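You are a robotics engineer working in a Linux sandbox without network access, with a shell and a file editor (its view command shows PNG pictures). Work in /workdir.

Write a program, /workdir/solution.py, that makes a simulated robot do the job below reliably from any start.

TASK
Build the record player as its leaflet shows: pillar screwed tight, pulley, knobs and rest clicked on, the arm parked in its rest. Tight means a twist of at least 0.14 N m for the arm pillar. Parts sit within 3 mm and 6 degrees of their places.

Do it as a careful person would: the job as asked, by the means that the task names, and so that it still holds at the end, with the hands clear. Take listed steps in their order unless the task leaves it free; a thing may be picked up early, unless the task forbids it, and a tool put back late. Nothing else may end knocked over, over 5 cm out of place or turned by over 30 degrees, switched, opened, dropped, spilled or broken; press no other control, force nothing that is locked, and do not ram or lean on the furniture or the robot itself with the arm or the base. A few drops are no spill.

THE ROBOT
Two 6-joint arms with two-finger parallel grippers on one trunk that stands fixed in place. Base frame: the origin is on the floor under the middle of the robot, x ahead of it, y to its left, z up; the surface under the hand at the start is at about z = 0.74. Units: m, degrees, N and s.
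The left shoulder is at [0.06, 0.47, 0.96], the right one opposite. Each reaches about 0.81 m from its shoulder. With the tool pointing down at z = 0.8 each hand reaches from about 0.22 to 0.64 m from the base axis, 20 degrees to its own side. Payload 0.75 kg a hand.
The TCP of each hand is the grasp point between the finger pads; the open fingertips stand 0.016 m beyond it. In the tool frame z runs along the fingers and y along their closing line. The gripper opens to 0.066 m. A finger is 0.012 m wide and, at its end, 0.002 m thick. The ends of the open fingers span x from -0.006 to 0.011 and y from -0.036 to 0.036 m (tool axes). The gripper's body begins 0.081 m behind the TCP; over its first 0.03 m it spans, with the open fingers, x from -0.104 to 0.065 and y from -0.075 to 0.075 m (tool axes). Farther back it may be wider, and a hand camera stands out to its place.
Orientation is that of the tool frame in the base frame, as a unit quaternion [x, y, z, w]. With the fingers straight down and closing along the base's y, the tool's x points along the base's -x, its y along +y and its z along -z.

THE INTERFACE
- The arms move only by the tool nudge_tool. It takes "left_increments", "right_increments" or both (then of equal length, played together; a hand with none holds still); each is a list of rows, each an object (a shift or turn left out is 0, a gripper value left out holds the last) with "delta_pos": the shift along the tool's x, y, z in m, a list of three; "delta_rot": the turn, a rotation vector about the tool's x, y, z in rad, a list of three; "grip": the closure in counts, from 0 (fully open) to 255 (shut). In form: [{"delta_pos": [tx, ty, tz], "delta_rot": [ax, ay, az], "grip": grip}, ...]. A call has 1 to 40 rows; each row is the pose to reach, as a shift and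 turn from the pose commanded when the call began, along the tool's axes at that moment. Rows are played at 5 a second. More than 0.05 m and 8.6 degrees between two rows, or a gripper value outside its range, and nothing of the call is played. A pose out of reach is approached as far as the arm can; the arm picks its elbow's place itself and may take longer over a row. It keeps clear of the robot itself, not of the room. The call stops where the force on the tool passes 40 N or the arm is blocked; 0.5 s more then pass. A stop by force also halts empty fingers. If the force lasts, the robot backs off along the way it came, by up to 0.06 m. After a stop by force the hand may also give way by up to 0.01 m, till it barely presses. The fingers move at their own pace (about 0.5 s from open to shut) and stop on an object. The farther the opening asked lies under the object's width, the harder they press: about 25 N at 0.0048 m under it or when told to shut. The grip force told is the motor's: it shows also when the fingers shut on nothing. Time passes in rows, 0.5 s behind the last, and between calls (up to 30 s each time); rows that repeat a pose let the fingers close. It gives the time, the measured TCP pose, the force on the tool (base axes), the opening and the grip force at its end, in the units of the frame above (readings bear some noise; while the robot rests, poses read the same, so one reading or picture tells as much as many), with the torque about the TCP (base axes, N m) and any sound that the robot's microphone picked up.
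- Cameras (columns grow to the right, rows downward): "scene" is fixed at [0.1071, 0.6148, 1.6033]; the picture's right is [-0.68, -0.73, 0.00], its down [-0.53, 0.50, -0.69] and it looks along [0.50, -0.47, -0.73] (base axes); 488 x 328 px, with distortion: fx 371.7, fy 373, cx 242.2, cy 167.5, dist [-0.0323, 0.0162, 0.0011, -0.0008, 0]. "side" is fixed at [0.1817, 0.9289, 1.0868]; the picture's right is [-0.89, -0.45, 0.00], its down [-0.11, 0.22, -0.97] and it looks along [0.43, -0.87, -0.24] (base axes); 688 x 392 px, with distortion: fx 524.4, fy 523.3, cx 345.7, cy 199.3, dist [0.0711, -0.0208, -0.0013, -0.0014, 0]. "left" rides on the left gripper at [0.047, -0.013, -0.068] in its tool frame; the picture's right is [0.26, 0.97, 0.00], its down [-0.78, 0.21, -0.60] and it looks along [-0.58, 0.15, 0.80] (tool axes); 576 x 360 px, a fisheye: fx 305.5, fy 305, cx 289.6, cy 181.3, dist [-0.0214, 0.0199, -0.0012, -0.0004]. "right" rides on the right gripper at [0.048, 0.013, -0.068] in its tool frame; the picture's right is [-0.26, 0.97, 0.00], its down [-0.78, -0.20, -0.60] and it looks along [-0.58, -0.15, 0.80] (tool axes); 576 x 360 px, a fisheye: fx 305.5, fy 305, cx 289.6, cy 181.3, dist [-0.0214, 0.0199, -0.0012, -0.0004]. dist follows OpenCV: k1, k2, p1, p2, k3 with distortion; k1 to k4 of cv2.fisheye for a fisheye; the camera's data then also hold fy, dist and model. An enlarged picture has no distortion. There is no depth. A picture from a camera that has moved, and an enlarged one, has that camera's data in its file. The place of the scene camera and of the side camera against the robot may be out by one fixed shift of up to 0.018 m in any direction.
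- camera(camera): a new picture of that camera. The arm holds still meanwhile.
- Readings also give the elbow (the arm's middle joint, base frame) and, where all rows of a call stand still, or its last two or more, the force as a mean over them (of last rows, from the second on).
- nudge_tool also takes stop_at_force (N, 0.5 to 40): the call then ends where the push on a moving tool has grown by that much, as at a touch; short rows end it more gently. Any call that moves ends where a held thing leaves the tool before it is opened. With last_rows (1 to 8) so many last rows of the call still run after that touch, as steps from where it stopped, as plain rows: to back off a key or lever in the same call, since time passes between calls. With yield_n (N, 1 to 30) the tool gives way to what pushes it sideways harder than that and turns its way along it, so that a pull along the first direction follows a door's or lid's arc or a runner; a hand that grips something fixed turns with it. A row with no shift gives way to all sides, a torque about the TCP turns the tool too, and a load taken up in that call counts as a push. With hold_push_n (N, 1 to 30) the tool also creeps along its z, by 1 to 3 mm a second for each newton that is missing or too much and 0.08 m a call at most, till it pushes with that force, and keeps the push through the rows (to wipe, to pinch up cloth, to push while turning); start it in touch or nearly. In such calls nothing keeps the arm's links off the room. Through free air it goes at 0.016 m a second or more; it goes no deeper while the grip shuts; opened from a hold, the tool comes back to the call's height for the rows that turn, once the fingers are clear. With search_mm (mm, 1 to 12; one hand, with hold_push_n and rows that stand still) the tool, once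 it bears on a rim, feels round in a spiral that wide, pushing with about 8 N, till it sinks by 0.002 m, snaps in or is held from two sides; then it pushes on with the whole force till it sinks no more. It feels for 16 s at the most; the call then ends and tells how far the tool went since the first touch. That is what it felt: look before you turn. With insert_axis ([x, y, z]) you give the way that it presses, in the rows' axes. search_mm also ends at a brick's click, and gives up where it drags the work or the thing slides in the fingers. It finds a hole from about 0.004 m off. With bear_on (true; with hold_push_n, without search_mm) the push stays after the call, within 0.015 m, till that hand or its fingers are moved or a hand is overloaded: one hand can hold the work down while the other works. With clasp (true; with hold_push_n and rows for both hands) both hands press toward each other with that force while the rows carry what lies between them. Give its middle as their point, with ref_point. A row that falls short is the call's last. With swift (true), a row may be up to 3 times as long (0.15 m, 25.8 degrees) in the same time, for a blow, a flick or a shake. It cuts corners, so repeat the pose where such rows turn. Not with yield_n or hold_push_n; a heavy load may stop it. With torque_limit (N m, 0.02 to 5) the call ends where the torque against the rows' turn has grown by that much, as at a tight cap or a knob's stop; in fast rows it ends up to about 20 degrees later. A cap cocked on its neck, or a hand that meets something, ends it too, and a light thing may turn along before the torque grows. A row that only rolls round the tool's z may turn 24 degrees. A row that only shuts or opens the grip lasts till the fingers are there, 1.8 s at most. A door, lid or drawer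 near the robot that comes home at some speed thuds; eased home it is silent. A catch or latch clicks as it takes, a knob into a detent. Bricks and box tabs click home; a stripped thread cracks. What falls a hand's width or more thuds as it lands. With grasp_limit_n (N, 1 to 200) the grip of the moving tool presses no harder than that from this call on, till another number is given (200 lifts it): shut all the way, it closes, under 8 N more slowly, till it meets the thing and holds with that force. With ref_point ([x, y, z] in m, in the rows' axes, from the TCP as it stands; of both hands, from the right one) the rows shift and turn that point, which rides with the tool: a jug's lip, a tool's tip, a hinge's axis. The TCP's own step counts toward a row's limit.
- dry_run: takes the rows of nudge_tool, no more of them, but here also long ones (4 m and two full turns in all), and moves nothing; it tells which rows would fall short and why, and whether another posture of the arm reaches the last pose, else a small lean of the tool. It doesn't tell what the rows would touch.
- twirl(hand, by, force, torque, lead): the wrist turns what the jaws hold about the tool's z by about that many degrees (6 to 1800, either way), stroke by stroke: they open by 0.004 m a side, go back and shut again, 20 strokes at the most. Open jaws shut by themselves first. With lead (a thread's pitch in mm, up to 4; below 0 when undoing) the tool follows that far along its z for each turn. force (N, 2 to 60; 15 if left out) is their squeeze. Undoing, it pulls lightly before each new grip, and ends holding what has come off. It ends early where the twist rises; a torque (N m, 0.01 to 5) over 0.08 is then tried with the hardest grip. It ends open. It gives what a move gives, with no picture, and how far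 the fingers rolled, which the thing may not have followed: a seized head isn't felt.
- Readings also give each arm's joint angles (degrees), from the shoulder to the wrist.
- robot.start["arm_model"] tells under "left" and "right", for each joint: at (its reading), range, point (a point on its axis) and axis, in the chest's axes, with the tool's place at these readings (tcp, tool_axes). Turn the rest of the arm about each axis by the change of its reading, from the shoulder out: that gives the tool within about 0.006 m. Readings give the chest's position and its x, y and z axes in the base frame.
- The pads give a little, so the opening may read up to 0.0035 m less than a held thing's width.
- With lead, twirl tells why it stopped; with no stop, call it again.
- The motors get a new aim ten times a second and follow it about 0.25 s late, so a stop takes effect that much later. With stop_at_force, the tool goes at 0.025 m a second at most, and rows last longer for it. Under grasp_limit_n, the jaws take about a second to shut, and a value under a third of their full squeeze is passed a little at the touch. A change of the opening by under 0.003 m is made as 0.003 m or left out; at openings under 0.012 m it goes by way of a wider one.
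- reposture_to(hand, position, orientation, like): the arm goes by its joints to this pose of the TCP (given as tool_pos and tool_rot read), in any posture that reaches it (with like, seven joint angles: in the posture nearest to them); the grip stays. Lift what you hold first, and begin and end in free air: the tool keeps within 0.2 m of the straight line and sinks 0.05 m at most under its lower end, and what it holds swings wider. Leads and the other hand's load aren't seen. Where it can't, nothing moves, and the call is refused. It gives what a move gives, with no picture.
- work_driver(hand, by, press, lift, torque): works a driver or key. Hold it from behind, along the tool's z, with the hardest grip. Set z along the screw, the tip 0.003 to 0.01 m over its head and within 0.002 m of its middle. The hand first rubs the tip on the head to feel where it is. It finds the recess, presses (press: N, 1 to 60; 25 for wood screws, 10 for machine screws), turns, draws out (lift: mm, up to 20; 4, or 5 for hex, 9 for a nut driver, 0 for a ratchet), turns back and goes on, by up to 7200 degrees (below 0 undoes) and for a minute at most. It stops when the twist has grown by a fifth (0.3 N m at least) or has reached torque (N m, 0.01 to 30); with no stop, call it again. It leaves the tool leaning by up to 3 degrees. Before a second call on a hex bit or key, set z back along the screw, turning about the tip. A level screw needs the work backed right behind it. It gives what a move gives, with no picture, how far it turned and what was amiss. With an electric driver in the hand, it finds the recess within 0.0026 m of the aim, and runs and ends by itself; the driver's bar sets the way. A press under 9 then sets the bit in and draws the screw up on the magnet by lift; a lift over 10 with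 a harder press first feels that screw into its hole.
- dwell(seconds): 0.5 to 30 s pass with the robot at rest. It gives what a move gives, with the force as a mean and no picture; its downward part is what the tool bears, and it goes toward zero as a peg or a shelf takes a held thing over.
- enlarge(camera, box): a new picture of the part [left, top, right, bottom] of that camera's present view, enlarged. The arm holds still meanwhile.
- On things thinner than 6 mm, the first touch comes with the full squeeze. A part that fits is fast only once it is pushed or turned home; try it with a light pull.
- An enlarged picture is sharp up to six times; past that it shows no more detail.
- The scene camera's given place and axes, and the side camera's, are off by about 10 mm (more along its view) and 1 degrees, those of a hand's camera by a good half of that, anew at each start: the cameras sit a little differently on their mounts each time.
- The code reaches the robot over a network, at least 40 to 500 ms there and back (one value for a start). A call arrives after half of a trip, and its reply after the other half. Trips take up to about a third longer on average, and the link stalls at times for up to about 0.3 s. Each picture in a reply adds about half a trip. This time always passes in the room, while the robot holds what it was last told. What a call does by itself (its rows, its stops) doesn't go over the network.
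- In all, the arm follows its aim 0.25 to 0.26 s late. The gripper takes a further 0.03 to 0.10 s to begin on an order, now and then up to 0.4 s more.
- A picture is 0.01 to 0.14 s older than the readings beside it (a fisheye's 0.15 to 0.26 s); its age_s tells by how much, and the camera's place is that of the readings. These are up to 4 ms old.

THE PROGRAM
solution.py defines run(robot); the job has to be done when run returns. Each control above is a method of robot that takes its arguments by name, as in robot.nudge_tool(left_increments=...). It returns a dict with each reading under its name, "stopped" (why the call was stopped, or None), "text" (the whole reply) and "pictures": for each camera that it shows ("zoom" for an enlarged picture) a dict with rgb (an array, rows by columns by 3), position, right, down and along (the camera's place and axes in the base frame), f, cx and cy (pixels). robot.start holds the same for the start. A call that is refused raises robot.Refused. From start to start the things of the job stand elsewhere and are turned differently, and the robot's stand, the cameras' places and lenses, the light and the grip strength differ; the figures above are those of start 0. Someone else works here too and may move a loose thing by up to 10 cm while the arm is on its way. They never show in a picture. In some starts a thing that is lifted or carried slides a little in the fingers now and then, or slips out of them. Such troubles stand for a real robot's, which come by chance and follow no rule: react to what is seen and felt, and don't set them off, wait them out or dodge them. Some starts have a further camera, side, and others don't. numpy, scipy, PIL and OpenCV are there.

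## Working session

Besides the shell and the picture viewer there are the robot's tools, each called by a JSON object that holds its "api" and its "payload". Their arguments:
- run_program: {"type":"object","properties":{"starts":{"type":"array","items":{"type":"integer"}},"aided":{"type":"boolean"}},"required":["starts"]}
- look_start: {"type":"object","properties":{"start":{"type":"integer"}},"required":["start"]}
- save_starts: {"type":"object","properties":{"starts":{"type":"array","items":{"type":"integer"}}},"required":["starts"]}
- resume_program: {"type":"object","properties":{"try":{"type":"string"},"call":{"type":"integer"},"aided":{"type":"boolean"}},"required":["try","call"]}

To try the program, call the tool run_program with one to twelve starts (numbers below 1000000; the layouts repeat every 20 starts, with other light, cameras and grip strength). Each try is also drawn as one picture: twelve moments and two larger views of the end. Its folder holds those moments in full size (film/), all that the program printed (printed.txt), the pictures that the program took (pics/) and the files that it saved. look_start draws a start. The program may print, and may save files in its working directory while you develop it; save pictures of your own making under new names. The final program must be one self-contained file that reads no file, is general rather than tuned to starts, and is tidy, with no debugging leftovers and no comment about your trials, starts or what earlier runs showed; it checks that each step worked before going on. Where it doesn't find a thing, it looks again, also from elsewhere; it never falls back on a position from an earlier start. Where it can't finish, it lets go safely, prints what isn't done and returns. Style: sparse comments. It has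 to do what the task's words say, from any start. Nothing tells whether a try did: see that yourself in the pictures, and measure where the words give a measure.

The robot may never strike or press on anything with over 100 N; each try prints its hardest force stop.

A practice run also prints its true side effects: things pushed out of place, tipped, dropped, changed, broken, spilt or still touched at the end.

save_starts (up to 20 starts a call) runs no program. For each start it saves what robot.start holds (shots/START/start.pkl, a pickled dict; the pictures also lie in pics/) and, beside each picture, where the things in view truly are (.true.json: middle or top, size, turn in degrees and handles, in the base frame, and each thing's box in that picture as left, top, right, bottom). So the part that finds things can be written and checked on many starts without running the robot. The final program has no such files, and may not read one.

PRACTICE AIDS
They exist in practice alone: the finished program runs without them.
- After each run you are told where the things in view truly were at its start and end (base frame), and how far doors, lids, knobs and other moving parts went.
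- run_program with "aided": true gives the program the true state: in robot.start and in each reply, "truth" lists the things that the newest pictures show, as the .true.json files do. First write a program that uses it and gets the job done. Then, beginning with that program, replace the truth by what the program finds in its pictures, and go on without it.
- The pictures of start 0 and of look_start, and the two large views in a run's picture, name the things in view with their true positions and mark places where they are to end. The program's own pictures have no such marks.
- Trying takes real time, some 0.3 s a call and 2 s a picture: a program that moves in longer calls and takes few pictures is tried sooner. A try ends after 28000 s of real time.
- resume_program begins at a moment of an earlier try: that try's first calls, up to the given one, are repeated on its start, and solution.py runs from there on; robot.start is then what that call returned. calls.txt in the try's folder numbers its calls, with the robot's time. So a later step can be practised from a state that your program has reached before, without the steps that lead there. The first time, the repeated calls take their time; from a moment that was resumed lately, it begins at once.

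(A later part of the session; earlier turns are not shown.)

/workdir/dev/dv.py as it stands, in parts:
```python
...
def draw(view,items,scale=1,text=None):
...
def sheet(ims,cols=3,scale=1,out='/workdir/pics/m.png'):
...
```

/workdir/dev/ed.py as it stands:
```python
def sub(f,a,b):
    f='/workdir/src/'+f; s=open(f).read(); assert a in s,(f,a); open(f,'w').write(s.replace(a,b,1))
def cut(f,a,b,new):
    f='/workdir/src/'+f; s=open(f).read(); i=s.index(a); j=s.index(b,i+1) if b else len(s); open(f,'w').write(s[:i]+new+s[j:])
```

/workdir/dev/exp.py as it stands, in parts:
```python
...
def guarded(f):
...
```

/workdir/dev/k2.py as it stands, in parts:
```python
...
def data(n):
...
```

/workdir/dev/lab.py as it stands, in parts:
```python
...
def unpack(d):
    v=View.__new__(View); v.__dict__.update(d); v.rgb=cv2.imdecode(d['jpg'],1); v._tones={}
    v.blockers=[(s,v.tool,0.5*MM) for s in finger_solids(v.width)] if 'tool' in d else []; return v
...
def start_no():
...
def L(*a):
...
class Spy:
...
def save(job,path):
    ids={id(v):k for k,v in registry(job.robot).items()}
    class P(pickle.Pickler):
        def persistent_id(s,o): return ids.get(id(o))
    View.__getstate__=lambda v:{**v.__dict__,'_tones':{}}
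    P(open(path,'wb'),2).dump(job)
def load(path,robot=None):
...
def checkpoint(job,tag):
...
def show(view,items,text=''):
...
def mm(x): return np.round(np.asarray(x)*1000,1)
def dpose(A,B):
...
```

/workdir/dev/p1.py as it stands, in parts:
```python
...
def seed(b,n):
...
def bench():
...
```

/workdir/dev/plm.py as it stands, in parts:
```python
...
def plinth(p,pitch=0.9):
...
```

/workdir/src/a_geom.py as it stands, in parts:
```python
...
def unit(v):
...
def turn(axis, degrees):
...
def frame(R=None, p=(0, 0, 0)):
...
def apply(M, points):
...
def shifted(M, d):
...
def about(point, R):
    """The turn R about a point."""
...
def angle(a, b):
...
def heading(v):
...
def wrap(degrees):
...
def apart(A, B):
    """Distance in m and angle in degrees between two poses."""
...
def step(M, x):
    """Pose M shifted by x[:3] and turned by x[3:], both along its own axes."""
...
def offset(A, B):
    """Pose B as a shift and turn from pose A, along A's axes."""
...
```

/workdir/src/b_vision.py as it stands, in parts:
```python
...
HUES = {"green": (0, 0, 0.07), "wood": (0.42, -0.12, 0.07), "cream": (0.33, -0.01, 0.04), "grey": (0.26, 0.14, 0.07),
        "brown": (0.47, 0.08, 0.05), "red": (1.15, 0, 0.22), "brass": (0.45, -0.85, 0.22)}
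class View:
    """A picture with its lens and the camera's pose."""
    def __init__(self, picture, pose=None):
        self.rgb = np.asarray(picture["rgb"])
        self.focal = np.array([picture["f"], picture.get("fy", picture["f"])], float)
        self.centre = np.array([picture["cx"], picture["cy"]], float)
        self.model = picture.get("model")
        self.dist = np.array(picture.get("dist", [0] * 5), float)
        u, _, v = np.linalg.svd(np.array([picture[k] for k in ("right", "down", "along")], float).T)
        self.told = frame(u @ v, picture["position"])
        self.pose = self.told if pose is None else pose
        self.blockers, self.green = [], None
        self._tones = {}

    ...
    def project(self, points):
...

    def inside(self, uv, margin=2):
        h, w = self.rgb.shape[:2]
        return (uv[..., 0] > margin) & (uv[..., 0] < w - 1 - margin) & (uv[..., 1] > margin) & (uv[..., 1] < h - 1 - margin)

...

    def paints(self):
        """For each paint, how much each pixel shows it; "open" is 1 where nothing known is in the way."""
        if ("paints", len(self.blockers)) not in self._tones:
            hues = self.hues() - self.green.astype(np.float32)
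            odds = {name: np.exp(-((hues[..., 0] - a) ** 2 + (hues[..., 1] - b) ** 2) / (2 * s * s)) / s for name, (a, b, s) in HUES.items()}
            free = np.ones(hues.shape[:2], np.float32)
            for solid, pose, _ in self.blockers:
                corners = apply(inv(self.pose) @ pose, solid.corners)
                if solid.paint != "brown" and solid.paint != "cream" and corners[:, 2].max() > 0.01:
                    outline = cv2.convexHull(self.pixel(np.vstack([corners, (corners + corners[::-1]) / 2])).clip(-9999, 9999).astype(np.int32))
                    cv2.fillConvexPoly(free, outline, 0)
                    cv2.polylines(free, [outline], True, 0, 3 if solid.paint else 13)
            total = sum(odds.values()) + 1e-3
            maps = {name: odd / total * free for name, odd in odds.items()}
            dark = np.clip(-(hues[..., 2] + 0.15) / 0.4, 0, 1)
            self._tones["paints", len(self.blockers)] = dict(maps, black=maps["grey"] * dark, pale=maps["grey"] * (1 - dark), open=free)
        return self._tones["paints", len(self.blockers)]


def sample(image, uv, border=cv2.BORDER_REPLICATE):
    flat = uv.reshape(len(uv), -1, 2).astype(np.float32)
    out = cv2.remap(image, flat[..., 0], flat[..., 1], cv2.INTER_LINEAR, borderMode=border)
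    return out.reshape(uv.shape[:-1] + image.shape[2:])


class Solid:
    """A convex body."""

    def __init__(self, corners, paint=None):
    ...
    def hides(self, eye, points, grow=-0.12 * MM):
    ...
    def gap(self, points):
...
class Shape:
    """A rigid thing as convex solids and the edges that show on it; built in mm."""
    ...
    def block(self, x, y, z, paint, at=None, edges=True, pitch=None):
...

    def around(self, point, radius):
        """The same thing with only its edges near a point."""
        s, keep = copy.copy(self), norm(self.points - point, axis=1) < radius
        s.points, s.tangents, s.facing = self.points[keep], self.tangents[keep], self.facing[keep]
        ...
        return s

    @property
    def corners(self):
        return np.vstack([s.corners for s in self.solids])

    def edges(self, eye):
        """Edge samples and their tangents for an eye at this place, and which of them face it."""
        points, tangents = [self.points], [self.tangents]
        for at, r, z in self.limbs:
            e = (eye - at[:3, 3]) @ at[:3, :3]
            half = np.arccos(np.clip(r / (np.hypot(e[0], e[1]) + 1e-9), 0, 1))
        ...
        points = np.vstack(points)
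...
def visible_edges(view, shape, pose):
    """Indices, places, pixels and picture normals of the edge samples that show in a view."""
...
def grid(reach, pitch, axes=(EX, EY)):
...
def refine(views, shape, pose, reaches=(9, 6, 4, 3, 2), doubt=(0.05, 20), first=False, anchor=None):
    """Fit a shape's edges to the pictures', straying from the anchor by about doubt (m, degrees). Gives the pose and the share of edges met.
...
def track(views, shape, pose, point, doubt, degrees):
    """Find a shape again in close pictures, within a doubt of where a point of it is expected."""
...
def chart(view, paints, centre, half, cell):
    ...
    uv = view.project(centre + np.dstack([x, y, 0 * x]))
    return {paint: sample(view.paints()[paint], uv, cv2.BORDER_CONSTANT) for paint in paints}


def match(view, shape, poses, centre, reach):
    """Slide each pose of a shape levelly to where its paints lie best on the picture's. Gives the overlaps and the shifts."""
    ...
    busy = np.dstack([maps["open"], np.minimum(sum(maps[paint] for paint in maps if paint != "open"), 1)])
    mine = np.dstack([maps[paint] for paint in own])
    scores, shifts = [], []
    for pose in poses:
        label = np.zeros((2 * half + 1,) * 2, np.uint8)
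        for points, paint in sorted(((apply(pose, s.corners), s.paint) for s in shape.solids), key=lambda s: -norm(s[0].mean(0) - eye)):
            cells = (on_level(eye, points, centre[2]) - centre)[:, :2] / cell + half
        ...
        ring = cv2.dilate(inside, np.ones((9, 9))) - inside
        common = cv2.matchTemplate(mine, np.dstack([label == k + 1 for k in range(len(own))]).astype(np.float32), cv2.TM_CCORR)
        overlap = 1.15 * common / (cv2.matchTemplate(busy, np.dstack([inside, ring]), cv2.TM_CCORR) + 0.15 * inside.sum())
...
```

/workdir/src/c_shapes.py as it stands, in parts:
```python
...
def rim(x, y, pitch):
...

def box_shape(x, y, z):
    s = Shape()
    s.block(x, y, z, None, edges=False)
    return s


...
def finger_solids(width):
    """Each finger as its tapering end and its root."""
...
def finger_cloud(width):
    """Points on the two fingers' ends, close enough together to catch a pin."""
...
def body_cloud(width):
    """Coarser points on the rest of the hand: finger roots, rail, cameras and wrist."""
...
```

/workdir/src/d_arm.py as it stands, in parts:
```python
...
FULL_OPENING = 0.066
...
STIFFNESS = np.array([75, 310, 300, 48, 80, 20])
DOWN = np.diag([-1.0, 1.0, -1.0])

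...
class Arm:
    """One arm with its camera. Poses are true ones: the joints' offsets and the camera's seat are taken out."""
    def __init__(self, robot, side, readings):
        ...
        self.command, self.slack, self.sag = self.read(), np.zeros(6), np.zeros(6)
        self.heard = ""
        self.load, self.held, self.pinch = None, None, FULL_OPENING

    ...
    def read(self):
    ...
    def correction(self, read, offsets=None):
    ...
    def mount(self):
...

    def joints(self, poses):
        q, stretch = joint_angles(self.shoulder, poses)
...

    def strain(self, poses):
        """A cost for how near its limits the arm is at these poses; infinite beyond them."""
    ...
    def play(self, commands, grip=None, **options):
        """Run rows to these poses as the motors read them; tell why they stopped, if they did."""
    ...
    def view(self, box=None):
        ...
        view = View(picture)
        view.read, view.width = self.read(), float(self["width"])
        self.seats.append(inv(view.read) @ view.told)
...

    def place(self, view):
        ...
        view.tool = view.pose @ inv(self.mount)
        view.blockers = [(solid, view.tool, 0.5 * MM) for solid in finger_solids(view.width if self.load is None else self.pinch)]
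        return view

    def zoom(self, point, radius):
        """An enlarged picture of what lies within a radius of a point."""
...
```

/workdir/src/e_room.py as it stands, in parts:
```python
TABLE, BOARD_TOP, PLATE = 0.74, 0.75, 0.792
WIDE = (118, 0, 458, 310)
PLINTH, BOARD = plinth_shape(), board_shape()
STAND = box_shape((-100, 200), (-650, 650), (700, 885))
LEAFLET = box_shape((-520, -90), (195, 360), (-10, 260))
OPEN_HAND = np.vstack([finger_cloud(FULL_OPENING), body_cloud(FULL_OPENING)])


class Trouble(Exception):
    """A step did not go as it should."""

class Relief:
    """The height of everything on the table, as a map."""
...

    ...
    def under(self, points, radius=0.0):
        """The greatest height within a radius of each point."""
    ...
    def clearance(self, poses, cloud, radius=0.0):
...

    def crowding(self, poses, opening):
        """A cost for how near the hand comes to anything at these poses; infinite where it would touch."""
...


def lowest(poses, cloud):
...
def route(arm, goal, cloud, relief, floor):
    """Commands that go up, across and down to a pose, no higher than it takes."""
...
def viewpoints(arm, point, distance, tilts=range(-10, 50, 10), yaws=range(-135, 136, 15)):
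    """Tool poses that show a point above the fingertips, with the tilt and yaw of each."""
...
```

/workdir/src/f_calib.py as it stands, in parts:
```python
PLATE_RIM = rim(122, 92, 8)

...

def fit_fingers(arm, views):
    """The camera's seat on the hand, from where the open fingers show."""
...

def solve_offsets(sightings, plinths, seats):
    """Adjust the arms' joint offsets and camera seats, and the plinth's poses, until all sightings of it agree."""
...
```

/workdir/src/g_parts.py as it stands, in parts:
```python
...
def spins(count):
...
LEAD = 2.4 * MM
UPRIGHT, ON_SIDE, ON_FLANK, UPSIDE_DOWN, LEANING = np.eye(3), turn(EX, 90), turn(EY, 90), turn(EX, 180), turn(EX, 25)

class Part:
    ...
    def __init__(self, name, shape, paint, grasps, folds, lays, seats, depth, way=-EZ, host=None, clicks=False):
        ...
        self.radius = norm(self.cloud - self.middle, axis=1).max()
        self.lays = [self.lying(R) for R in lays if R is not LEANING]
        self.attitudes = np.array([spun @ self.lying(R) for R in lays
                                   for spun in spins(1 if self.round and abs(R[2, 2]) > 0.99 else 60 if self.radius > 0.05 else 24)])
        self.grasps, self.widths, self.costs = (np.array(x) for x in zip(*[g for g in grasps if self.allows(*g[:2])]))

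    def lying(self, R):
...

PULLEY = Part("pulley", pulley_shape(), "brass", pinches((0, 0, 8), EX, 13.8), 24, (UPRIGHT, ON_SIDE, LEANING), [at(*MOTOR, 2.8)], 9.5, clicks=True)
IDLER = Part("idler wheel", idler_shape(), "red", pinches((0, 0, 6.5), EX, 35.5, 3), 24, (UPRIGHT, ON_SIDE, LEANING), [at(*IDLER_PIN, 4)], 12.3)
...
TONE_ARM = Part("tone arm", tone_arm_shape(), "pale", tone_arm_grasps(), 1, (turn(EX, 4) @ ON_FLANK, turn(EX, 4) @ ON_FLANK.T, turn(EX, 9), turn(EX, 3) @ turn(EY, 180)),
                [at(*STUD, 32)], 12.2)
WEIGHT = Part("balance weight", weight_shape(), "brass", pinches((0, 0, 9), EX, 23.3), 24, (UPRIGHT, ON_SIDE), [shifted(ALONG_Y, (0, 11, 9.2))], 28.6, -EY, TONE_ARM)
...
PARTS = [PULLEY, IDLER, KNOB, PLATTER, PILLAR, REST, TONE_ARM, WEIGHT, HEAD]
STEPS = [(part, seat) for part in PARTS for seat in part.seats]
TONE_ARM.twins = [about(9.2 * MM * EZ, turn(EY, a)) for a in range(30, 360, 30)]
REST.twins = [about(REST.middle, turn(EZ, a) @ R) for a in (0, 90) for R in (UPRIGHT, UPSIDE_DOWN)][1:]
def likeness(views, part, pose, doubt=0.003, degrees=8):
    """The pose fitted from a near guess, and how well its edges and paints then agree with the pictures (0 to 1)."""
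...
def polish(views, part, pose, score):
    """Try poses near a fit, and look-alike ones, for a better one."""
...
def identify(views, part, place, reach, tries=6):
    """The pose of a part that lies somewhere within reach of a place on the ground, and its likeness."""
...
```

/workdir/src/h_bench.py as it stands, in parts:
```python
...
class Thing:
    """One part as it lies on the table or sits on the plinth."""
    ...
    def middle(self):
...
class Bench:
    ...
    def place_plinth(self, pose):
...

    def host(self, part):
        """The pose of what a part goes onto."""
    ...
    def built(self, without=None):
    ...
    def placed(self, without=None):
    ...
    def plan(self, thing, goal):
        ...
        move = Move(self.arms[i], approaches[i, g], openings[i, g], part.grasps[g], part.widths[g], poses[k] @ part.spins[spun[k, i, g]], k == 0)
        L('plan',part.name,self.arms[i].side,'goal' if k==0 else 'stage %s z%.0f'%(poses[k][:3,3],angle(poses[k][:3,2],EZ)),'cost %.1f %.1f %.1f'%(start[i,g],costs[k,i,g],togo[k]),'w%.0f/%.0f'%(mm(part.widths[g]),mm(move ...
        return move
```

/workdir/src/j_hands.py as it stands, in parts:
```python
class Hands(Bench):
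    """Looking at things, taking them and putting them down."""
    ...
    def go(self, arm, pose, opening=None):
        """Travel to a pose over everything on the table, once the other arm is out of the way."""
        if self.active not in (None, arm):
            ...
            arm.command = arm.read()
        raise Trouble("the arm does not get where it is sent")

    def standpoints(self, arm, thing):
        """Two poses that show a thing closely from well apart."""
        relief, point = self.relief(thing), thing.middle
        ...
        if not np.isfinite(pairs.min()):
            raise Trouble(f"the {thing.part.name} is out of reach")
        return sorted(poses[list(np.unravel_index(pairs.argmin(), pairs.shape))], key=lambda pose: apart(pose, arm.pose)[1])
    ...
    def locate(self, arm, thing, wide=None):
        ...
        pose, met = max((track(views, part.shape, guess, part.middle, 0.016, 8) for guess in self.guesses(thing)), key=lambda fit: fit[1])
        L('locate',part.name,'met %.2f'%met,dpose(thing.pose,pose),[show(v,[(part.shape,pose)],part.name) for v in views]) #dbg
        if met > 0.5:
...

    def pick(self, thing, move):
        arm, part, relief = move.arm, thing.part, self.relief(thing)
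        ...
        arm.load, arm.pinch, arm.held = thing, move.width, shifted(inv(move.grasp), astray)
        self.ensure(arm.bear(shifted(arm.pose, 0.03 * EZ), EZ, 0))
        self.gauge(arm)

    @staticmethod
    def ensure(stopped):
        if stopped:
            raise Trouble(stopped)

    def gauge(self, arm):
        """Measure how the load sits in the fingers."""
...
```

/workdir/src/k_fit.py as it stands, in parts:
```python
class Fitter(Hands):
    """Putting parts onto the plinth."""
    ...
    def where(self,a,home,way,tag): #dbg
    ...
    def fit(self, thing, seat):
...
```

```bash
cd /workdir; python - <<'E'
exec(open('dev/ed.py').read())
# generic leaning attitudes
sub('g_parts.py','UPRIGHT, ON_SIDE, ON_FLANK, UPSIDE_DOWN, LEANING = np.eye(3), turn(EX, 90), turn(EY, 90), turn(EX, 180), turn(EX, 25)','UPRIGHT, ON_SIDE, ON_FLANK, UPSIDE_DOWN = np.eye(3), turn(EX, 90), turn(EY, 90), turn(EX, 180)')
s=open('src/g_parts.py').read().replace(', LEANING)',')'); open('src/g_parts.py','w').write(s)
cut('g_parts.py','        self.lays = [','        self.grasps,','''        self.lays = [self.lying(R) for R in lays]
        leans = [turn(EX, 20), turn(EX, 40)] if self.round and len(lays) > 1 else []
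        self.attitudes = np.array([spun @ self.lying(R) for R in [*lays, *leans]
                                   for spun in spins(1 if self.round and abs(R[2, 2]) > 0.99 else 60 if self.radius > 0.05 else 24)])
''')
sub('b_vision.py','''    mine = np.dstack([maps[paint] for paint in own])
''','')
sub('b_vision.py','key=lambda s: -norm(s[0].mean(0) - eye))','key=lambda s: s[0][:, 2].mean() - 0.15 * norm(s[0].mean(0) - eye))')
sub('b_vision.py','common = cv2.matchTemplate(mine, np.dstack([label == k + 1 for k in range(len(own))]).astype(np.float32), cv2.TM_CCORR)','common = sum(cv2.matchTemplate(maps[paint], np.float32(label == k + 1), cv2.TM_CCORR) for k, paint in enumerate(own))')
sub('b_vision.py','''    def inside(self''','''    def ray(self, uv):
        """The line of sight through a pixel of a picture without distortion."""
        return self.pose[:3, :3] @ unit(np.r_[(uv - self.centre) / self.focal, 1])

    def inside(self''')
sub('c_shapes.py','''def box_shape(x, y, z):
    s = Shape()
    s.block(x, y, z, None, edges=False)''','''def box_shape(x, y, z, paint=None):
    s = Shape()
    s.block(x, y, z, paint, edges=False)''')
cut('f_calib.py','PLATE_RIM =','def fit_fingers','''PLATE_RIM, PLATE_SLAB = rim(122, 92, 8), box_shape((-122, 122), (-92, 92), (-1.5, 0), "cream")
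BOARD_RIM, BOARD_SLAB = rim(430, 165, 8), box_shape((-430, 430), (-165, 165), (-1, 0), "green")


def board_green(views):
    """The board's colour as a camera sees it: that of the greenest quarter of the table's middle."""
    points = (0.55, 0, BOARD_TOP) + grid(1, 0.05) * (0.14, 0.4, 0)
    hues = np.vstack([sample(view.hues(), uv[None])[0, view.inside(uv)] for view in views for uv in [view.project(points)]])
    return np.median(hues[hues[:, 0] <= np.percentile(hues[:, 0], 15)], axis=0)


def spot(view, shape, guess, reach, degrees):
    """The pose of a large, level thing by its paints, within a reach and a turn of a guess."""
    for yaws, slide in ((np.arange(-degrees, degrees + 1, 5), reach), (np.arange(-4, 5), 0.04)):
        poses = np.array([guess @ frame(turn(EZ, yaw)) for yaw in yaws])
        scores, shifts = match(view, shape, poses, guess[:3, 3], slide)
        guess = shifted(poses[scores.argmax()], shifts[scores.argmax()])
    return guess


def fit_plinth(view, shape, guess, reach, degrees):
    """The plinth's pose in one picture of a hand, and the share of its edges met."""
    pose = refine([view], PLATE_RIM, spot(view, PLATE_SLAB, guess, reach, degrees), (24, 18, 12))[0]
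    pose = refine([view], PLATE_RIM, pose, (8.5, 8, 6, 4), first=True)[0]
    ways = [pose, pose @ frame(turn(EZ, 180))] if degrees >= 90 else [pose]
    return max((refine([view], shape, way, (3, 3, 2, 2, 1.5)) for way in ways), key=lambda fit: fit[1])


''')
E
cat > /tmp/a.py <<'E'
exec(open('/workdir/dev/k2.py').read().split("if __name__")[0])
b=bench()
for n in range(20):
    S=pickle.load(open(f'/workdir/shots/{n}/start.pkl','rb')); seed(b,n); v=View(S['pictures']['scene']); v.green=board_green([v]); t0=time.process_time()
    B=spot(v,BOARD_SLAB,frame(turn(EZ,-90),(0.55,0,BOARD_TOP)),0.25,10); P=spot(v,PLATE_SLAB,frame(None,(0.52,0,PLATE)),0.3,90)
    print(n,v.green.round(2),'board',mm(B[:2,3]-b.board[:2,3]),'%.0f'%wrap(heading(B[:,0])-heading(b.board[:,0])),'plinth',mm(P[:2,3]-b.plinth[:2,3]),'%.0f'%(wrap(2*(heading(P[:,0])-heading(b.plinth[:,0])))/2),'%.1fs'%(time.process_time()-t0))
for n in range(20,29):
    D,log=data(n); seed(b,n); out=[]
    for t,s,v in log:
        if t!='cal': continue
        v.pose=v.told; v.blockers=[(q,v.pose@inv(D['cal'][s][2]),g) for q,_,g in v.blockers]; v.green=board_green([v])
        M,met=fit_plinth(v,PLINTH,shifted(b.plinth@frame(turn(EZ,40)),(0.05,-0.04,0)),0.15,90); out.append('%.2f'%met+('' if apart(M,b.plinth)[1]<10 else '!'))
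    print(n,*out)
E
python /tmp/a.py | sed 's/0\././g'
```

```text
0 [-.21 -.25  4.71] board [-13.7 -1.2] 0 plinth [-13.9  -4. ] -2 .5s
1 [-.29 -.19  5.03] board [ 5.3 -5.3] 0 plinth [ 3.6 -4.3] 0 .4s
2 [-.39 -.14  4.89] board [11.8  9. ] 0 plinth [ 3.6 12.2] 0 .5s
3 [-.28 -.2   4.85] board [  .  -42.6] 0 plinth [ -.7 -28.7] 2 .5s
4 [-.29 -.22  4.77] board [ -.9 -16.6] 0 plinth [ 2.6 -9.4] -1 .5s
5 [-.24 -.21  4.88] board [-13.9  -6.2] 0 plinth [-12.1 -12.1] 0 .5s
6 [-.3  -.17  4.96] board [ -6.2 -16.7] 0 plinth [ -2.5 -22.6] 0 .5s
7 [-.27 -.22  4.79] board [6.4 1.5] 0 plinth [3.2 2.1] 0 .5s
8 [-.24 -.18  4.74] board [  7. -47.] 0 plinth [ 11.5 -26.9] 0 .5s
9 [-.31 -.15  4.83] board [1.3 .1] -1 plinth [.3 1.8] 1 .5s
10 [-.22 -.22  4.68] board [-1.6  61.6] 1 plinth [-5.2 47.1] 1 .5s
11 [-.32 -.19  4.79] board [ 2.2 24.9] 0 plinth [12.3  6.7] 0 .5s
12 [-.25 -.21  4.77] board [7.  1.4] 1 plinth [ 6.6 -3.3] 1 .5s
13 [-.34 -.17  4.94] board [ 12.  -36.8] 0 plinth [ 13.5 -26.8] 1 .5s
14 [-.33 -.19  4.74] board [-5.5 62.1] 2 plinth [-2.6 32.2] 2 .5s
15 [-.24 -.24  4.81] board [9.5 5.8] 1 plinth [8.4 6.8] 1 .5s
16 [-.23 -.24  5.04] board [-42.1 -28.5] 1 plinth [-42.5 -2. ] 5 .5s
17 [-.33 -.19  4.95] board [ 29.8 -13.5] 0 plinth [21.4  2.3] -2 .5s
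18 [-.28 -.2   4.9 ] board [-15.   29.3] 0 plinth [-17.3  34.9] 1 .5s
19 [-.28 -.22  4.88] board [-14.8  -7.1] 0 plinth [38.8 333.4] 87 .5s
20 .81 .32! .65! .99! .98! .82 .98! .36 .21! .18! .30 .58!
21 .77 .79 .77 .81 .82 .76 .76 .76 .76 .81 .80 .77
22 .78 .78 .76 .78 .79 .77 .68 .67 .68 .71 .65 .67
23 .39 .30 .24 .71 .21! .31 .72 .71 .77 .77 .71 .70
24 .74 .73 .71 .76 .77 .72 .77 .70 .76 .77 .72 .76
25 .38 .36 .41 .68 .74 .75 .64 .68 .63 .67 .69 .63
26 .83 .83 .84 .79 .82 .82 .41 .73 .30 .74 .78 .75
27 .80 .36 .75 .82 .81 .77 .77 .74 .34 .77 .82 .75
28 .81 .77 .83 .81 .77 .83 .85 .82 .81 .81 .83 .82
```

```bash
cd /workdir; cat > /tmp/a.py <<'E'
exec(open('/workdir/dev/k2.py').read().split("if __name__")[0])
b=bench(); ims=[]
def cm(v):
    P=v.paints(); return (np.dstack([P['pale']+P['wood']*.4+P['cream']+P['brown']*.6+P['red'],P['pale']+P['green']*.3+P['cream'],P['pale']+P['black']+P['brown']*.6])*255).clip(0,255).astype(np.uint8)
S=pickle.load(open(f'/workdir/shots/19/start.pkl','rb')); v=View(S['pictures']['scene']); v.green=board_green([v]); ims+=[v.rgb,cm(v)]
for n,k in((23,0),(25,1),(27,1)):
    D,log=data(n); seed(b,n); t,s,v=log[k]
    v.pose=v.told; v.blockers=[(q,v.pose@inv(D['cal'][s][2]),g) for q,_,g in v.blockers]; v.green=board_green([v]); g=shifted(b.plinth@frame(turn(EZ,40)),(0.05,-0.04,0))
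    M,met=fit_plinth(v,PLINTH,g,0.15,90); M0=spot(v,PLATE_SLAB,g,0.15,90); ims.append(draw(v,[(PLINTH,M),(PLATE_RIM,M0)])); ims.append(cm(v))
sheet(ims,4,0.55)
E
python /tmp/a.py
```

```text
(no output)
```

View /workdir/pics/m.png

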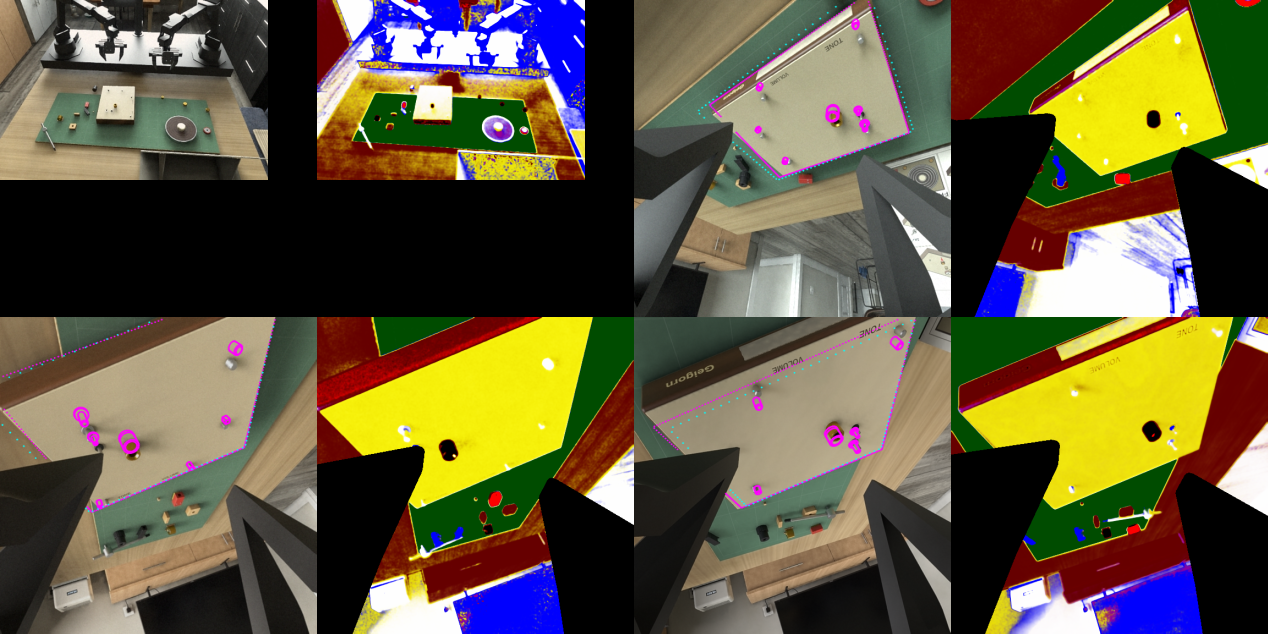

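```bash
cd /workdir; python - <<'E'
exec(open('dev/ed.py').read())
sub('b_vision.py','''            dark = np.clip(-(hues[..., 2] + 0.15) / 0.4, 0, 1)
''','''            dark = np.clip(-(hues[..., 2] + 0.15) / 0.4, 0, 1)
            maps["cream"] += maps["grey"] * np.clip((self.rgb[..., 0] - np.float32(205)) / 25, 0, 1)
''')
sub('b_vision.py','corners[:, 2].max() > 0.01:','corners[:, 2].min() > -0.02:')
sub('b_vision.py','''

def sample(image''','''
    def only(self, paint):
        """The same view with nothing but one paint in it."""
        view = copy.copy(self)
        view.rgb, view._tones = np.dstack([20 + 40 * self.paints()[paint]] * 3), {}
        return view


def sample(image''')
cut('f_calib.py','def fit_plinth(','def fit_fingers','''def fit_plinth(view, shape, guess, reach, degrees):
    """The plinth's pose in one picture of a hand, and the share of its edges met."""
    guess, plate, fits = spot(view, PLATE_SLAB, guess, reach, degrees), view.only("cream"), []
    for farther in (0, -0.07, 0.07):
        pose = spot(view, PLATE_SLAB, shifted(guess, farther * (guess[:3, 3] - view.pose[:3, 3])), 0.04, 0)
        pose = refine([plate], PLATE_RIM, pose, (45, 30, 20, 14, 9, 6), (0.02, 4))[0]
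        pose = refine([view], PLATE_RIM, pose, (6, 5, 4), (0.004, 1.5), first=True)[0]
        for way in (pose, pose @ frame(turn(EZ, 180))) if degrees >= 90 else (pose,):
            fits.append(refine([view], shape, way, (5, 4, 3, 3, 2, 2, 1.5), (0.004, 1.5)))
    pose, met = max(fits, key=lambda fit: fit[1])
    return pose, met * min(1, len(visible_edges(view, PLATE_RIM, pose)[0]) / 45) * (angle(pose[:3, 2], EZ) < 12)


''')
E
cat > /tmp/a.py <<'E'
exec(open('/workdir/dev/k2.py').read().split("if __name__")[0])
b=bench()
for n in range(20):
    S=pickle.load(open(f'/workdir/shots/{n}/start.pkl','rb')); seed(b,n); v=View(S['pictures']['scene']); v.green=board_green([v]); t0=time.process_time()
    B=spot(v,BOARD_SLAB,frame(turn(EZ,-90),(0.55,0,BOARD_TOP)),0.25,10); v.blockers=[(LEAFLET.solids[0],B,0)]; P=spot(v,PLATE_SLAB,frame(None,(0.52,0,PLATE)),0.3,90)
    print(n,int(1000*norm(P[:2,3]-b.plinth[:2,3])),'%.0f'%(wrap(2*(heading(P[:,0])-heading(b.plinth[:,0])))/2),end=' | ')
print()
for n in range(20,29):
    D,log=data(n); seed(b,n); out=[]
    for t,s,v in log:
        if t!='cal': continue
        v.pose=v.told; v.blockers=[(q,v.pose@inv(D['cal'][s][2]),g) for q,_,g in v.blockers]; v.green=board_green([v])
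        M,met=fit_plinth(v,PLINTH,shifted(b.plinth@frame(turn(EZ,40)),(0.05,-0.04,0)),0.15,90); out.append('%.2f'%met+('' if apart(M,b.plinth)[1]<10 else '!'))
    print(n,*out)
E
time python /tmp/a.py | sed 's/0\././g'
```

```text
0 14 -2 | 1 7 0 | 2 12 0 | 3 28 2 | 4 9 -1 | 5 17 0 | 6 22 0 | 7 3 0 | 8 29 0 | 9 1 1 | 10 47 1 | 11 14 0 | 12 6 2 | 13 29 1 | 14 32 2 | 15 10 1 | 16 38 0 | 17 21 -2 | 18 38 1 | 19 17 0 | 
20 .81 .17! .87 .22 .24! .82 .44! .39 .30! .20! .40 .45!
21 .77 .80 .77 .82 .82 .76 .76 .76 .78 .81 .79 .77
22 .78 .78 .76 .78 .79 .77 .68 .67 .69 .71 .74 .67
23 .70 .74 .70 .78 .75 .68 .72 .71 .77 .77 .79 .76
24 .74 .73 .71 .76 .79 .72 .77 .70 .76 .77 .78 .77
25 .75 .73 .76 .69 .74 .76 .64 .74 .73 .67 .69 .73
26 .83 .83 .84 .79 .83 .82 .76 .73 .36 .74 .78 .75
27 .80 .79 .75 .82 .81 .77 .77 .74 .77 .77 .82 .75
28 .81 .77 .83 .81 .78 .83 .85 .82 .81 .81 .83 .82
real	1m40.473s
user	1m39.085s
sys	0m1.018s
```

```bash
cd /workdir; python - <<'E'
exec(open('dev/ed.py').read())
cut('b_vision.py','    def paints(self):','    def only(','''    def paints(self):
        """For each paint, how much each pixel shows it (0 to 255); "open" is where nothing known is in the way."""
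        if self._paints is None:
            hues = self.hues() - self.green.astype(np.float32)
            odds = {name: np.exp(-((hues[..., 0] - a) ** 2 + (hues[..., 1] - b) ** 2) / (2 * s * s)) / s for name, (a, b, s) in HUES.items()}
            total = sum(odds.values()) + 1e-3
            maps = {name: odd / total for name, odd in odds.items()}
            dark, glare = np.clip(-(hues[..., 2] + 0.15) / 0.4, 0, 1), np.clip((self.rgb[..., 0] - np.float32(205)) / 25, 0, 1)
            maps.update(cream=maps["cream"] + maps["grey"] * glare, black=maps["grey"] * dark, pale=maps["grey"] * (1 - dark), open=np.ones_like(dark))
            self._paints = {name: np.uint8(255 * m) for name, m in maps.items()}
            self.block(self.blockers)
        return self._paints

    def block(self, blockers):
        """Note things (solid, pose, margin) that hide what lies behind them."""
        if blockers is not self.blockers:
            self.blockers = self.blockers + blockers
        if self._paints is not None:
            free = self._paints["open"].copy()
            for solid, pose, _ in blockers:
                corners = apply(inv(self.pose) @ pose, solid.corners)
                if solid.paint not in ("brown", "cream") and corners[:, 2].min() > -0.02:
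                    outline = cv2.convexHull(self.pixel(np.vstack([corners, (corners + corners[::-1]) / 2])).clip(-9999, 9999).astype(np.int32))
                    cv2.fillConvexPoly(free, outline, 0)
                    cv2.polylines(free, [outline], True, 0, 3 if solid.paint else 13)
            self._paints = {name: m & free for name, m in self._paints.items()}

''')
sub('b_vision.py','''        self.blockers, self.green = [], None
        self._tones = {}''','''        self.blockers, self.green = [], None
        self._tones, self._paints = {}, None''')
sub('b_vision.py','20 + 40 * self.paints()[paint]','20 + self.paints()[paint] // 6')
sub('b_vision.py','uv, cv2.BORDER_CONSTANT) for paint in paints}','uv, cv2.BORDER_CONSTANT) / np.float32(255) for paint in paints}')
sub('d_arm.py','''        view.blockers = [(solid, view.tool, 0.5 * MM) for solid in finger_solids(view.width if self.load is None else self.pinch)]
        return view''','''        view.blockers, view.green, view._paints = [], self.green, None
        view.block([(solid, view.tool, 0.5 * MM) for solid in finger_solids(view.width if self.load is None else self.pinch)])
        return view

    def sees(self, points, opening=FULL_OPENING, box=WIDE):
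        """Which of these points, in the tool's frame, show past the fingers and the load."""
        uv, eye = self.lens.pixel(apply(inv(self.mount), points)), self.mount[:3, 3]
        seen = ((uv > box[:2]) & (uv < box[2:])).all(-1)
        solids = [(s, np.eye(4)) for s in finger_solids(opening)] + ([(s, self.held) for s in self.load.part.shape.solids] if self.load else [])
        for solid, place in solids:
            seen[seen] = ~solid.hides(apply(inv(place), eye), apply(inv(place), points[seen]), 1.5 * MM)
        return seen''')
sub('d_arm.py','''        self.heard = ""
''','''        self.heard, self.green = "", None
''')
sub('d_arm.py','DOWN = np.diag','WIDE = (118, 0, 458, 310)\nDOWN = np.diag')
sub('e_room.py','WIDE = (118, 0, 458, 310)\n','')
sub('e_room.py','''    def crowding(''','''    def hides(self, points, eyes):
        """Whether something stands between points just over the ground and eyes."""
        lines = points[..., None, :] + unit(eyes - points)[..., None, :] * np.arange(0.012, 0.12, 0.005)[:, None]
        return (lines[..., 2] < self.under(lines, 3 * MM)).any(-1)

    def meets(self, eye, ray, above):
        """The place on the ground where a line of sight comes down to some height above it."""
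        line = eye + ray * np.arange(0.05, 0.8, 0.002)[:, None]
        point = line[np.argmax(line[:, 2] < self.under(line) + above)]
        return np.r_[point[:2], self.under(point)]

    def crowding(''')
sub('g_parts.py','''TONE_ARM.twins =''','''REVERSIBLE = (PULLEY, IDLER, WEIGHT)
TONE_ARM.twins =''')
sub('h_bench.py','''    @property
    def middle(self):
        return apply(self.pose, self.part.middle)
''','''    @property
    def middle(self):
        return apply(self.pose, self.part.middle)

    def put(self, pose):
        """Take a measured pose; a part that looks the same from both ends stays the way round it was."""
        reversed_ = self.part in REVERSIBLE and pose[:3, 2] @ (self.pose[:3, 2] + 0.5 * EZ) < 0
        self.pose = pose @ about(self.part.middle, UPSIDE_DOWN) if reversed_ else pose
''')
sub('h_bench.py','''    def host(self, part):''','''    def missing(self):
        return [part for part in PARTS if sum(thing.part is part for thing in self.things) < len(part.seats)]

    def host(self, part):''')
s=open('src/j_hands.py').read()
open('src/j_hands.py','w').write('''class Hands(Eyes):
    """Taking things and putting them down."""

'''+s[s.index('    def pick('):])
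E
cat > src/i_eyes.py <<'E'
class Eyes(Bench):
    """Moving the hands about, and finding things with their cameras."""

    def __init__(self, robot):
        readings = dict(robot.start)
        super().__init__([Arm(robot, side, readings) for side in ("left", "right")])
        self.robot, self.active = robot, None

    def nearest_arm(self, point):
        return min(self.arms, key=lambda arm: norm(arm.shoulder - point))

    def park(self, arm):
        self.go(arm, frame(turn(EZ, -20 * arm.sign) @ DOWN, (0.33, 0.42 * arm.sign, 1.0)))
        self.active = None

    def go(self, arm, pose, opening=None):
        """Travel to a pose over everything on the table, once the other arm is out of the way."""
        if self.active not in (None, arm):
            self.park(self.active)
        self.active = arm
        for _ in range(3):
            ensure(arm.play(route(arm, pose, arm.cloud(), self.relief(arm.load), 0.865 if arm.load is None else 0.805), opening))
            if max(np.divide(apart(arm.pose, pose), (0.02, 4))) < 1:
                return
            L('  resync',dpose(pose,arm.pose)) #dbg
            arm.command = arm.read()
        raise Trouble("the arm does not get where it is sent")

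    def overlook(self, arm, point, distance, yaw=0, tilt=15):
        """The tool pose nearest a wanted yaw and tilt from which a point shows at some distance, or None."""
        poses, tilts, yaws = viewpoints(arm, point, distance)
        cost = 3 * arm.strain(poses) + ((yaws - yaw) / 30) ** 2 + ((tilts - tilt) / 20) ** 2
        cost[self.relief(arm.load).clearance(poses, arm.cloud(), 0.03) < 0.04] = np.inf
        return poses[cost.argmin()] if np.isfinite(cost.min()) else None

    def wide_view(self, arm, pose):
        self.go(arm, pose, None if arm.load else FULL_OPENING)
        view = arm.view(WIDE)
        if arm.green is None:
            arm.green = board_green([view])
            arm.seat_error = fit_fingers(arm, [view])[0]
            arm.place(view)
        return view

    def find_plinth(self, arm, degrees=90):
        """Look for the plinth as a whole, where it was and then elsewhere; gives the picture that shows it."""
        shape = self.built()
        for shift, yaw in itertools.product(((0, 0), (0, 0.15), (0, -0.15), (-0.12, 0), (0.12, 0)), (0, 60 * arm.sign)):
            guess = shifted(self.plinth, (*shift, 0))
            pose = self.overlook(arm, guess[:3, 3], 0.33, yaw)
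            if pose is not None:
                view = self.wide_view(arm, pose)
                pose, met = fit_plinth(view, shape, guess, 0.15, degrees)
                L('find plinth met %.2f'%met,dpose(self.plinth,pose),show(view,[(shape,pose)],'find')) #dbg
                if met > 0.55:
                    self.place_plinth(pose)
                    return view
        raise Trouble("the plinth is not to be found")

    def orient(self):
        """Find the board and the plinth, and calibrate both arms on the plinth; gives the pictures taken."""
        for arm in self.arms:
            self.park(arm)
        scene = View(self.robot.camera(camera="scene")["pictures"]["scene"])
        scene.green = board_green([scene])
        self.board = spot(scene, BOARD_SLAB, frame(turn(EZ, -90), (0.55, 0, BOARD_TOP)), 0.25, 10)
        scene.block([(LEAFLET.solids[0], self.board, 0)])
        self.plinth = spot(scene, PLATE_SLAB, frame(None, (0.52, 0, PLATE)), 0.3, 90)
        sightings, seats, taken = [], {}, {}
        for arm in sorted(self.arms, key=lambda arm: norm(arm.shoulder - self.plinth[:3, 3])):
            views = taken[arm] = [self.find_plinth(arm)]
            seats[arm] = arm.seat_error
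            sightings.append((arm, views[0], inv(views[0].pose) @ self.plinth))
            for yaw, tilt, distance in ((-60, 30, 0.27), (-120, 10, 0.3), (60, 30, 0.27), (120, 10, 0.3), (0, 0, 0.26)):
                self.plinth = solve_offsets(sightings, self.plinth, seats)
                pose = self.overlook(arm, self.plinth[:3, 3], distance, yaw, tilt)
                if pose is not None:
                    views.append(self.wide_view(arm, pose))
                    pose, met = fit_plinth(views[-1], PLINTH, self.plinth, 0.06, 5)
                    L(arm.side,len(views),'met %.2f'%met,dpose(self.plinth,pose)) #dbg
                    if met > 0.58:
                        sightings.append((arm, views[-1], inv(views[-1].pose) @ pose))
            arm.green, seats[arm] = board_green(views), fit_fingers(arm, views)[0]
            self.plinth = solve_offsets(sightings, self.plinth, seats)
        views = [arm.place(view) for arm in taken for view in taken[arm]]
        self.board = fit_board(views, self.board, self.plinth)
        L('plinth',dpose(np.eye(4),self.plinth),'board',dpose(np.eye(4),self.board),[a.offsets.round(1) for a in self.arms]) #dbg
        return views

    def screen(self, view, without=None):
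        """Let the known things in a picture hide what lies behind them."""
        reach = np.arange(0.03, 0.7, 0.01)
        axis, spread = view.pose[:3, 3] + np.outer(reach, view.pose[:3, 2]), norm(view.centre / view.focal)
        known = {id(solid) + pose.sum() for solid, pose, _ in view.blockers}
        view.block([(solid, pose, -0.8 * MM) for shape, pose in self.placed(without)[1:] for solid in shape.solids if solid.paint != "green"
                    and id(solid) + pose.sum() not in known and (solid.gap(apply(inv(pose), axis)) < reach * spread + 0.005).any()])
        return view

    def survey(self, views=(), near=None):
        """Look over the table, from new places each time, until no part is missing."""
        relief, views = self.relief(), list(views)
        cells = (0.52, 0, 0) + grid(0.72, 0.02)
        cells[:, 2] = relief.under(cells)
        cells = cells[(np.abs(cells[:, 0] - 0.52) < 0.31) & (cells[:, 2] < PLATE + 0.01)] + 0.004 * EZ
        outside = norm(np.maximum(np.abs(apply(inv(self.board), cells)[:, :2]) - (0.45, 0.19), 0), axis=1)
        worth = np.exp(-(outside / 0.09) ** 2) if near is None else np.exp(-(norm(cells - near, axis=1) / 0.13) ** 2)
        options, seen = [], []
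        for x, y, yaw in itertools.product((0.3, 0.42, 0.54, 0.66), np.arange(-0.55, 0.6, 0.1), (-45, 0, 45)):
            arm = self.nearest_arm((x, y, 0))
            poses, tilts, _ = viewpoints(arm, np.array((x, y, BOARD_TOP)), 0.34, yaws=(yaw,))
            cost = arm.strain(poses) + ((tilts - 15) / 25) ** 2 + np.where(relief.clearance(poses, OPEN_HAND, 0.03) > 0.04, 0, np.inf)
            if np.isfinite(cost.min()):
                options.append((arm, poses[cost.argmin()]))
                seen.append(self.coverage(*options[-1], cells, relief))
        for view in views:
            worth *= 1 - 0.5 * self.coverage(view.arm, view.tool, cells, relief)
        worth += 0.004
        for count in (8, 5, 5) if near is None else (2, 3, 6, 6):
            batch = []
            for _ in range(count):
                k = (np.array(seen) @ worth).argmax()
                batch.append(options.pop(k))
                worth *= 1 - 0.7 * seen.pop(k)
            side = (self.active or self.arms[0]).sign
            views += [self.wide_view(*option) for option in sorted(batch, key=lambda o: (o[0].sign != side, o[1][1, 3] * -o[0].sign))]
            self.recognise(views)
            if not self.missing():
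                return

    @staticmethod
    def coverage(arm, tool, cells, relief):
        """How well each place on the ground shows from a tool pose."""
        eye, seen = (tool @ arm.mount)[:3, 3], arm.sees(apply(inv(tool), cells))
        seen[seen] = ~relief.hides(cells[seen], eye)
        return seen * np.clip((unit(eye - cells)[:, 2] - 0.45) / 0.35, 0, 1)

    def patches(self, view, paint, relief):
        """The patches of a paint that lie on the ground in a picture, as (how well it shows, place, picture)."""
        maps = view.paints()
        count, labels, stats, centres = cv2.connectedComponentsWithStats(cv2.morphologyEx(np.uint8(maps[paint] > 127), cv2.MORPH_OPEN, np.ones((3, 3))))
        ground, found = maps["green"] // 2 + maps["wood"] // 2 + maps["cream"] // 2, []
        for (x, y, w, h, pixels), centre in zip(stats[1:], centres[1:]):
            eye, ray = view.pose[:3, 3], view.ray(centre)
            place = relief.meets(eye, ray, 0.009)
            pixel, box = norm(place - eye) / view.focal[0], np.s_[max(0, y - 8):y + h + 8, max(0, x - 8):x + w + 8]
            area, around = pixels * pixel ** 2, 2 * ground[box].sum() / max(1, maps["open"][box].sum() - 255 * pixels)
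            if ray[2] < -0.5 and abs(place[0] - 0.52) < 0.33 and abs(place[1]) < 0.75 and place[2] < PLATE + 0.03 and around > 0.3:
                if 3e-3 < area < 0.03 if paint == "brown" else 4e-5 < area < 3e-3:
                    found.append((area / pixel * -ray[2], place, view))
        return found

    def recognise(self, views):
        """Add the missing parts that show in these pictures."""
        for paint in ("brown", "red", "brass", "black", "pale"):
            parts, fits = [part for part in self.missing() if part.paint == paint], []
            if not parts:
                continue
            relief, reach = self.relief(), max(0.016, 0.7 * max(part.radius for part in parts))
            patches = sorted((patch for view in views for patch in self.patches(self.screen(view), paint, relief)), key=lambda patch: -patch[0])
            for _ in range(len(parts) + 6):
                if patches:
                    place = patches[0][1]
                    best = list(dict.fromkeys(view for _, other, view in patches if norm((other - place)[:2]) < reach))[:2]
                    patches = [patch for patch in patches if norm((patch[1] - place)[:2]) >= reach]
                    fits += [(part, *identify(best, part, place, reach, 3), best) for part in parts]
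            L(paint,[(p.name[-4:],round(s,2),len(b)) for p,_,s,b in sorted(fits,key=lambda f:-f[2]) if s>0.4]) #dbg
            for part, pose, score, best in sorted(fits, key=lambda fit: -fit[2]):
                thing = Thing(part, frame(turn(EY, 45)))
                thing.put(pose)
                if score > 0.58 and part in self.missing() and all(norm(t.middle - thing.middle) > 0.012 for t in self.things):
                    self.things.append(thing)
                    L(' found',part.name,mm(thing.middle),'tilt %.0f'%angle(thing.pose[:3,2],EZ),'%.2f'%score,show(best[0],[(part.shape,pose)],part.name)) #dbg

    def standpoints(self, arm, thing):
        """Two poses that show a thing closely from well apart."""
        relief, point = self.relief(thing), thing.middle
        poses, _, yaw = viewpoints(arm, point, 0.125 + 1.3 * thing.part.radius)
        eyes = (poses @ arm.mount)[:, :3, 3]
        rays = unit(eyes - point)
        cost = arm.strain(poses) + 20 * (rays[:, 2] - 0.85) ** 2 + (yaw / 150) ** 2 + 3 * relief.hides(point, eyes)
        cost[relief.clearance(poses, OPEN_HAND, 0.02) < 0.022] = np.inf
        pairs = cost[:, None] + cost + 12 * np.maximum(0, rays @ rays.T - 0.72) + ((yaw[:, None] - yaw) / 200) ** 2
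        if not np.isfinite(pairs.min()):
            raise Trouble(f"the {thing.part.name} is out of reach")
        return sorted(poses[list(np.unravel_index(pairs.argmin(), pairs.shape))], key=lambda pose: apart(pose, arm.pose)[1])

    def locate(self, arm, thing, wide=None):
        """Measure a thing's pose from two sides; where it isn't, forget it."""
        part, views = thing.part, []
        for pose in self.standpoints(arm, thing):
            self.go(arm, pose, FULL_OPENING)
            views.append(self.screen(arm.zoom(thing.middle, part.radius + 0.02), thing))
            if wide is not None:
                wide.append(arm.view(WIDE))
        fits = [identify(views, part, np.r_[thing.middle[:2], lowest(thing.pose, part.cloud)], 0.02),
                likeness(views, part, track(views, part.shape, thing.pose, part.middle, 0.01, 8)[0])]
        pose, score = polish(views, part, *max(fits, key=lambda fit: fit[1]))
        L('locate',part.name,'%.2f'%score,dpose(thing.pose,pose),[show(v,[(part.shape,pose)],part.name) for v in views]) #dbg
        if score < 0.63:
            raise Lost(thing)
        thing.put(pose)
E
python - <<'E'
exec(open('/workdir/dev/ed.py').read())
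sub('e_room.py','''class Relief:''','''class Lost(Trouble):
    """A thing is not where it was."""

    def __init__(self, thing):
        super().__init__(f"the {thing.part.name} is no longer there")
        self.thing = thing


def ensure(stopped):
    if stopped:
        raise Trouble(stopped)


class Relief:''')
sub('d_arm.py','''    def joints(self, poses):''','''    def cloud(self):
        """Points on the hand and what it holds."""
        if self.load is None:
            return OPEN_HAND
        return np.vstack([finger_cloud(self.pinch), body_cloud(self.pinch), apply(self.held, self.load.part.cloud)])

    def joints(self, poses):''')
sub('e_room.py','OPEN_HAND = np.vstack([finger_cloud(FULL_OPENING), body_cloud(FULL_OPENING)])\n','')
sub('d_arm.py','DOWN = np.diag','OPEN_HAND = np.vstack([finger_cloud(FULL_OPENING), body_cloud(FULL_OPENING)])\nDOWN = np.diag')
sub('d_arm.py','view.read, view.width = self.read(), float(self["width"])','view.arm, view.read, view.width = self, self.read(), float(self["width"])')
cut('f_calib.py','def solve_offsets(',None,'''def fit_board(views, guess, plinth):
    """The board's pose from the pictures of the hands."""
    level = ((0.03, 0.03, 1e-4), (0.01, 0.01, 2))
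    for view in views:
        view.block([(solid, plinth, 3 * MM) for solid in PLINTH.solids[:2]])
    pose = refine([view.only("green") for view in views], BOARD_RIM, guess, (90, 60, 40, 25, 15, 9), level)[0]
    return refine(views, BOARD_RIM, pose, (6, 4, 3), level)[0]


def solve_offsets(sightings, plinth, seats):
    """Adjust the arms' joint offsets and camera seats, and the plinth's pose, until all sightings of it agree."""
    def misfit(x):
        own, pose = dict(zip(seats, x[6:].reshape(-1, 12))), step(plinth, x[:6])
        errors = [np.r_[pose[2, 3] - PLATE, pose[:2, 2]] / (0.002, 0.015, 0.015)]
        for arm, y in own.items():
            errors += [y[:6] / (0.5, 0.5, 0.5, 2.5, 2.5, 2.5), (y[6:] - seats[arm]) / np.repeat((0.5 * MM, 0.004), 3)]
        for arm, view, seen in sightings:
            camera = step(arm.correction(view.read, own[arm][:6]) @ view.told, own[arm][6:])
            e = offset(camera @ seen, pose) / np.repeat((0.3 * MM, 0.002), 3)
            errors.append(e / (1 + (e / 3) ** 2) ** 0.25)
        return np.concatenate(errors)

    x = least_squares(misfit, np.concatenate([np.zeros(6)] + [np.r_[arm.offsets, arm.seat_error] for arm in seats]), x_scale="jac", max_nfev=25).x
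    for arm, y in zip(seats, x[6:].reshape(-1, 12)):
        arm.offsets, arm.seat_error = y[:6], y[6:]
    return step(plinth, x[:6])
''')
s=open('/workdir/src/j_hands.py').read()
s=s.replace('''    @staticmethod
    def ensure(stopped):
        if stopped:
            raise Trouble(stopped)

''','').replace('self.ensure(','ensure('); open('/workdir/src/j_hands.py','w').write(s)
s=open('/workdir/src/k_fit.py').read().replace('self.ensure(','ensure('); open('/workdir/src/k_fit.py','w').write(s)
E
sed -i "s/View.__getstate__=lambda v:{\*\*v.__dict__,'_tones':{}}/View.__getstate__=lambda v:{**v.__dict__,'_tones':{},'_paints':None}/; s/v._tones={}$/v._tones={}; v._paints=None/" dev/lab.py
cat > solution.py <<'E'
exec(open('/workdir/dev/exp.py').read())
def run(robot):
    j=Fitter(Spy(robot))
    def f():
        V=j.orient(); L('t',j.robot.t,'cpu',time.process_time()); j.survey(V); checkpoint(j,'surveyed')
        b=bench(); seed(b,start_no()); D=j.plinth[:3,3]-b.plinth[:3,3]
        L('ERR plinth',dpose(b.plinth,j.plinth),'board',mm(j.board[:3,3]-b.board[:3,3]-D)[:2],'missing',[p.name for p in j.missing()],
          [(t.part.name[-4:],int(1000*min(norm(t.middle-o.middle-D) for o in b.things if o.part is t.part))) for t in j.things])
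    guarded(f)
E
```

```text
(no output)
```

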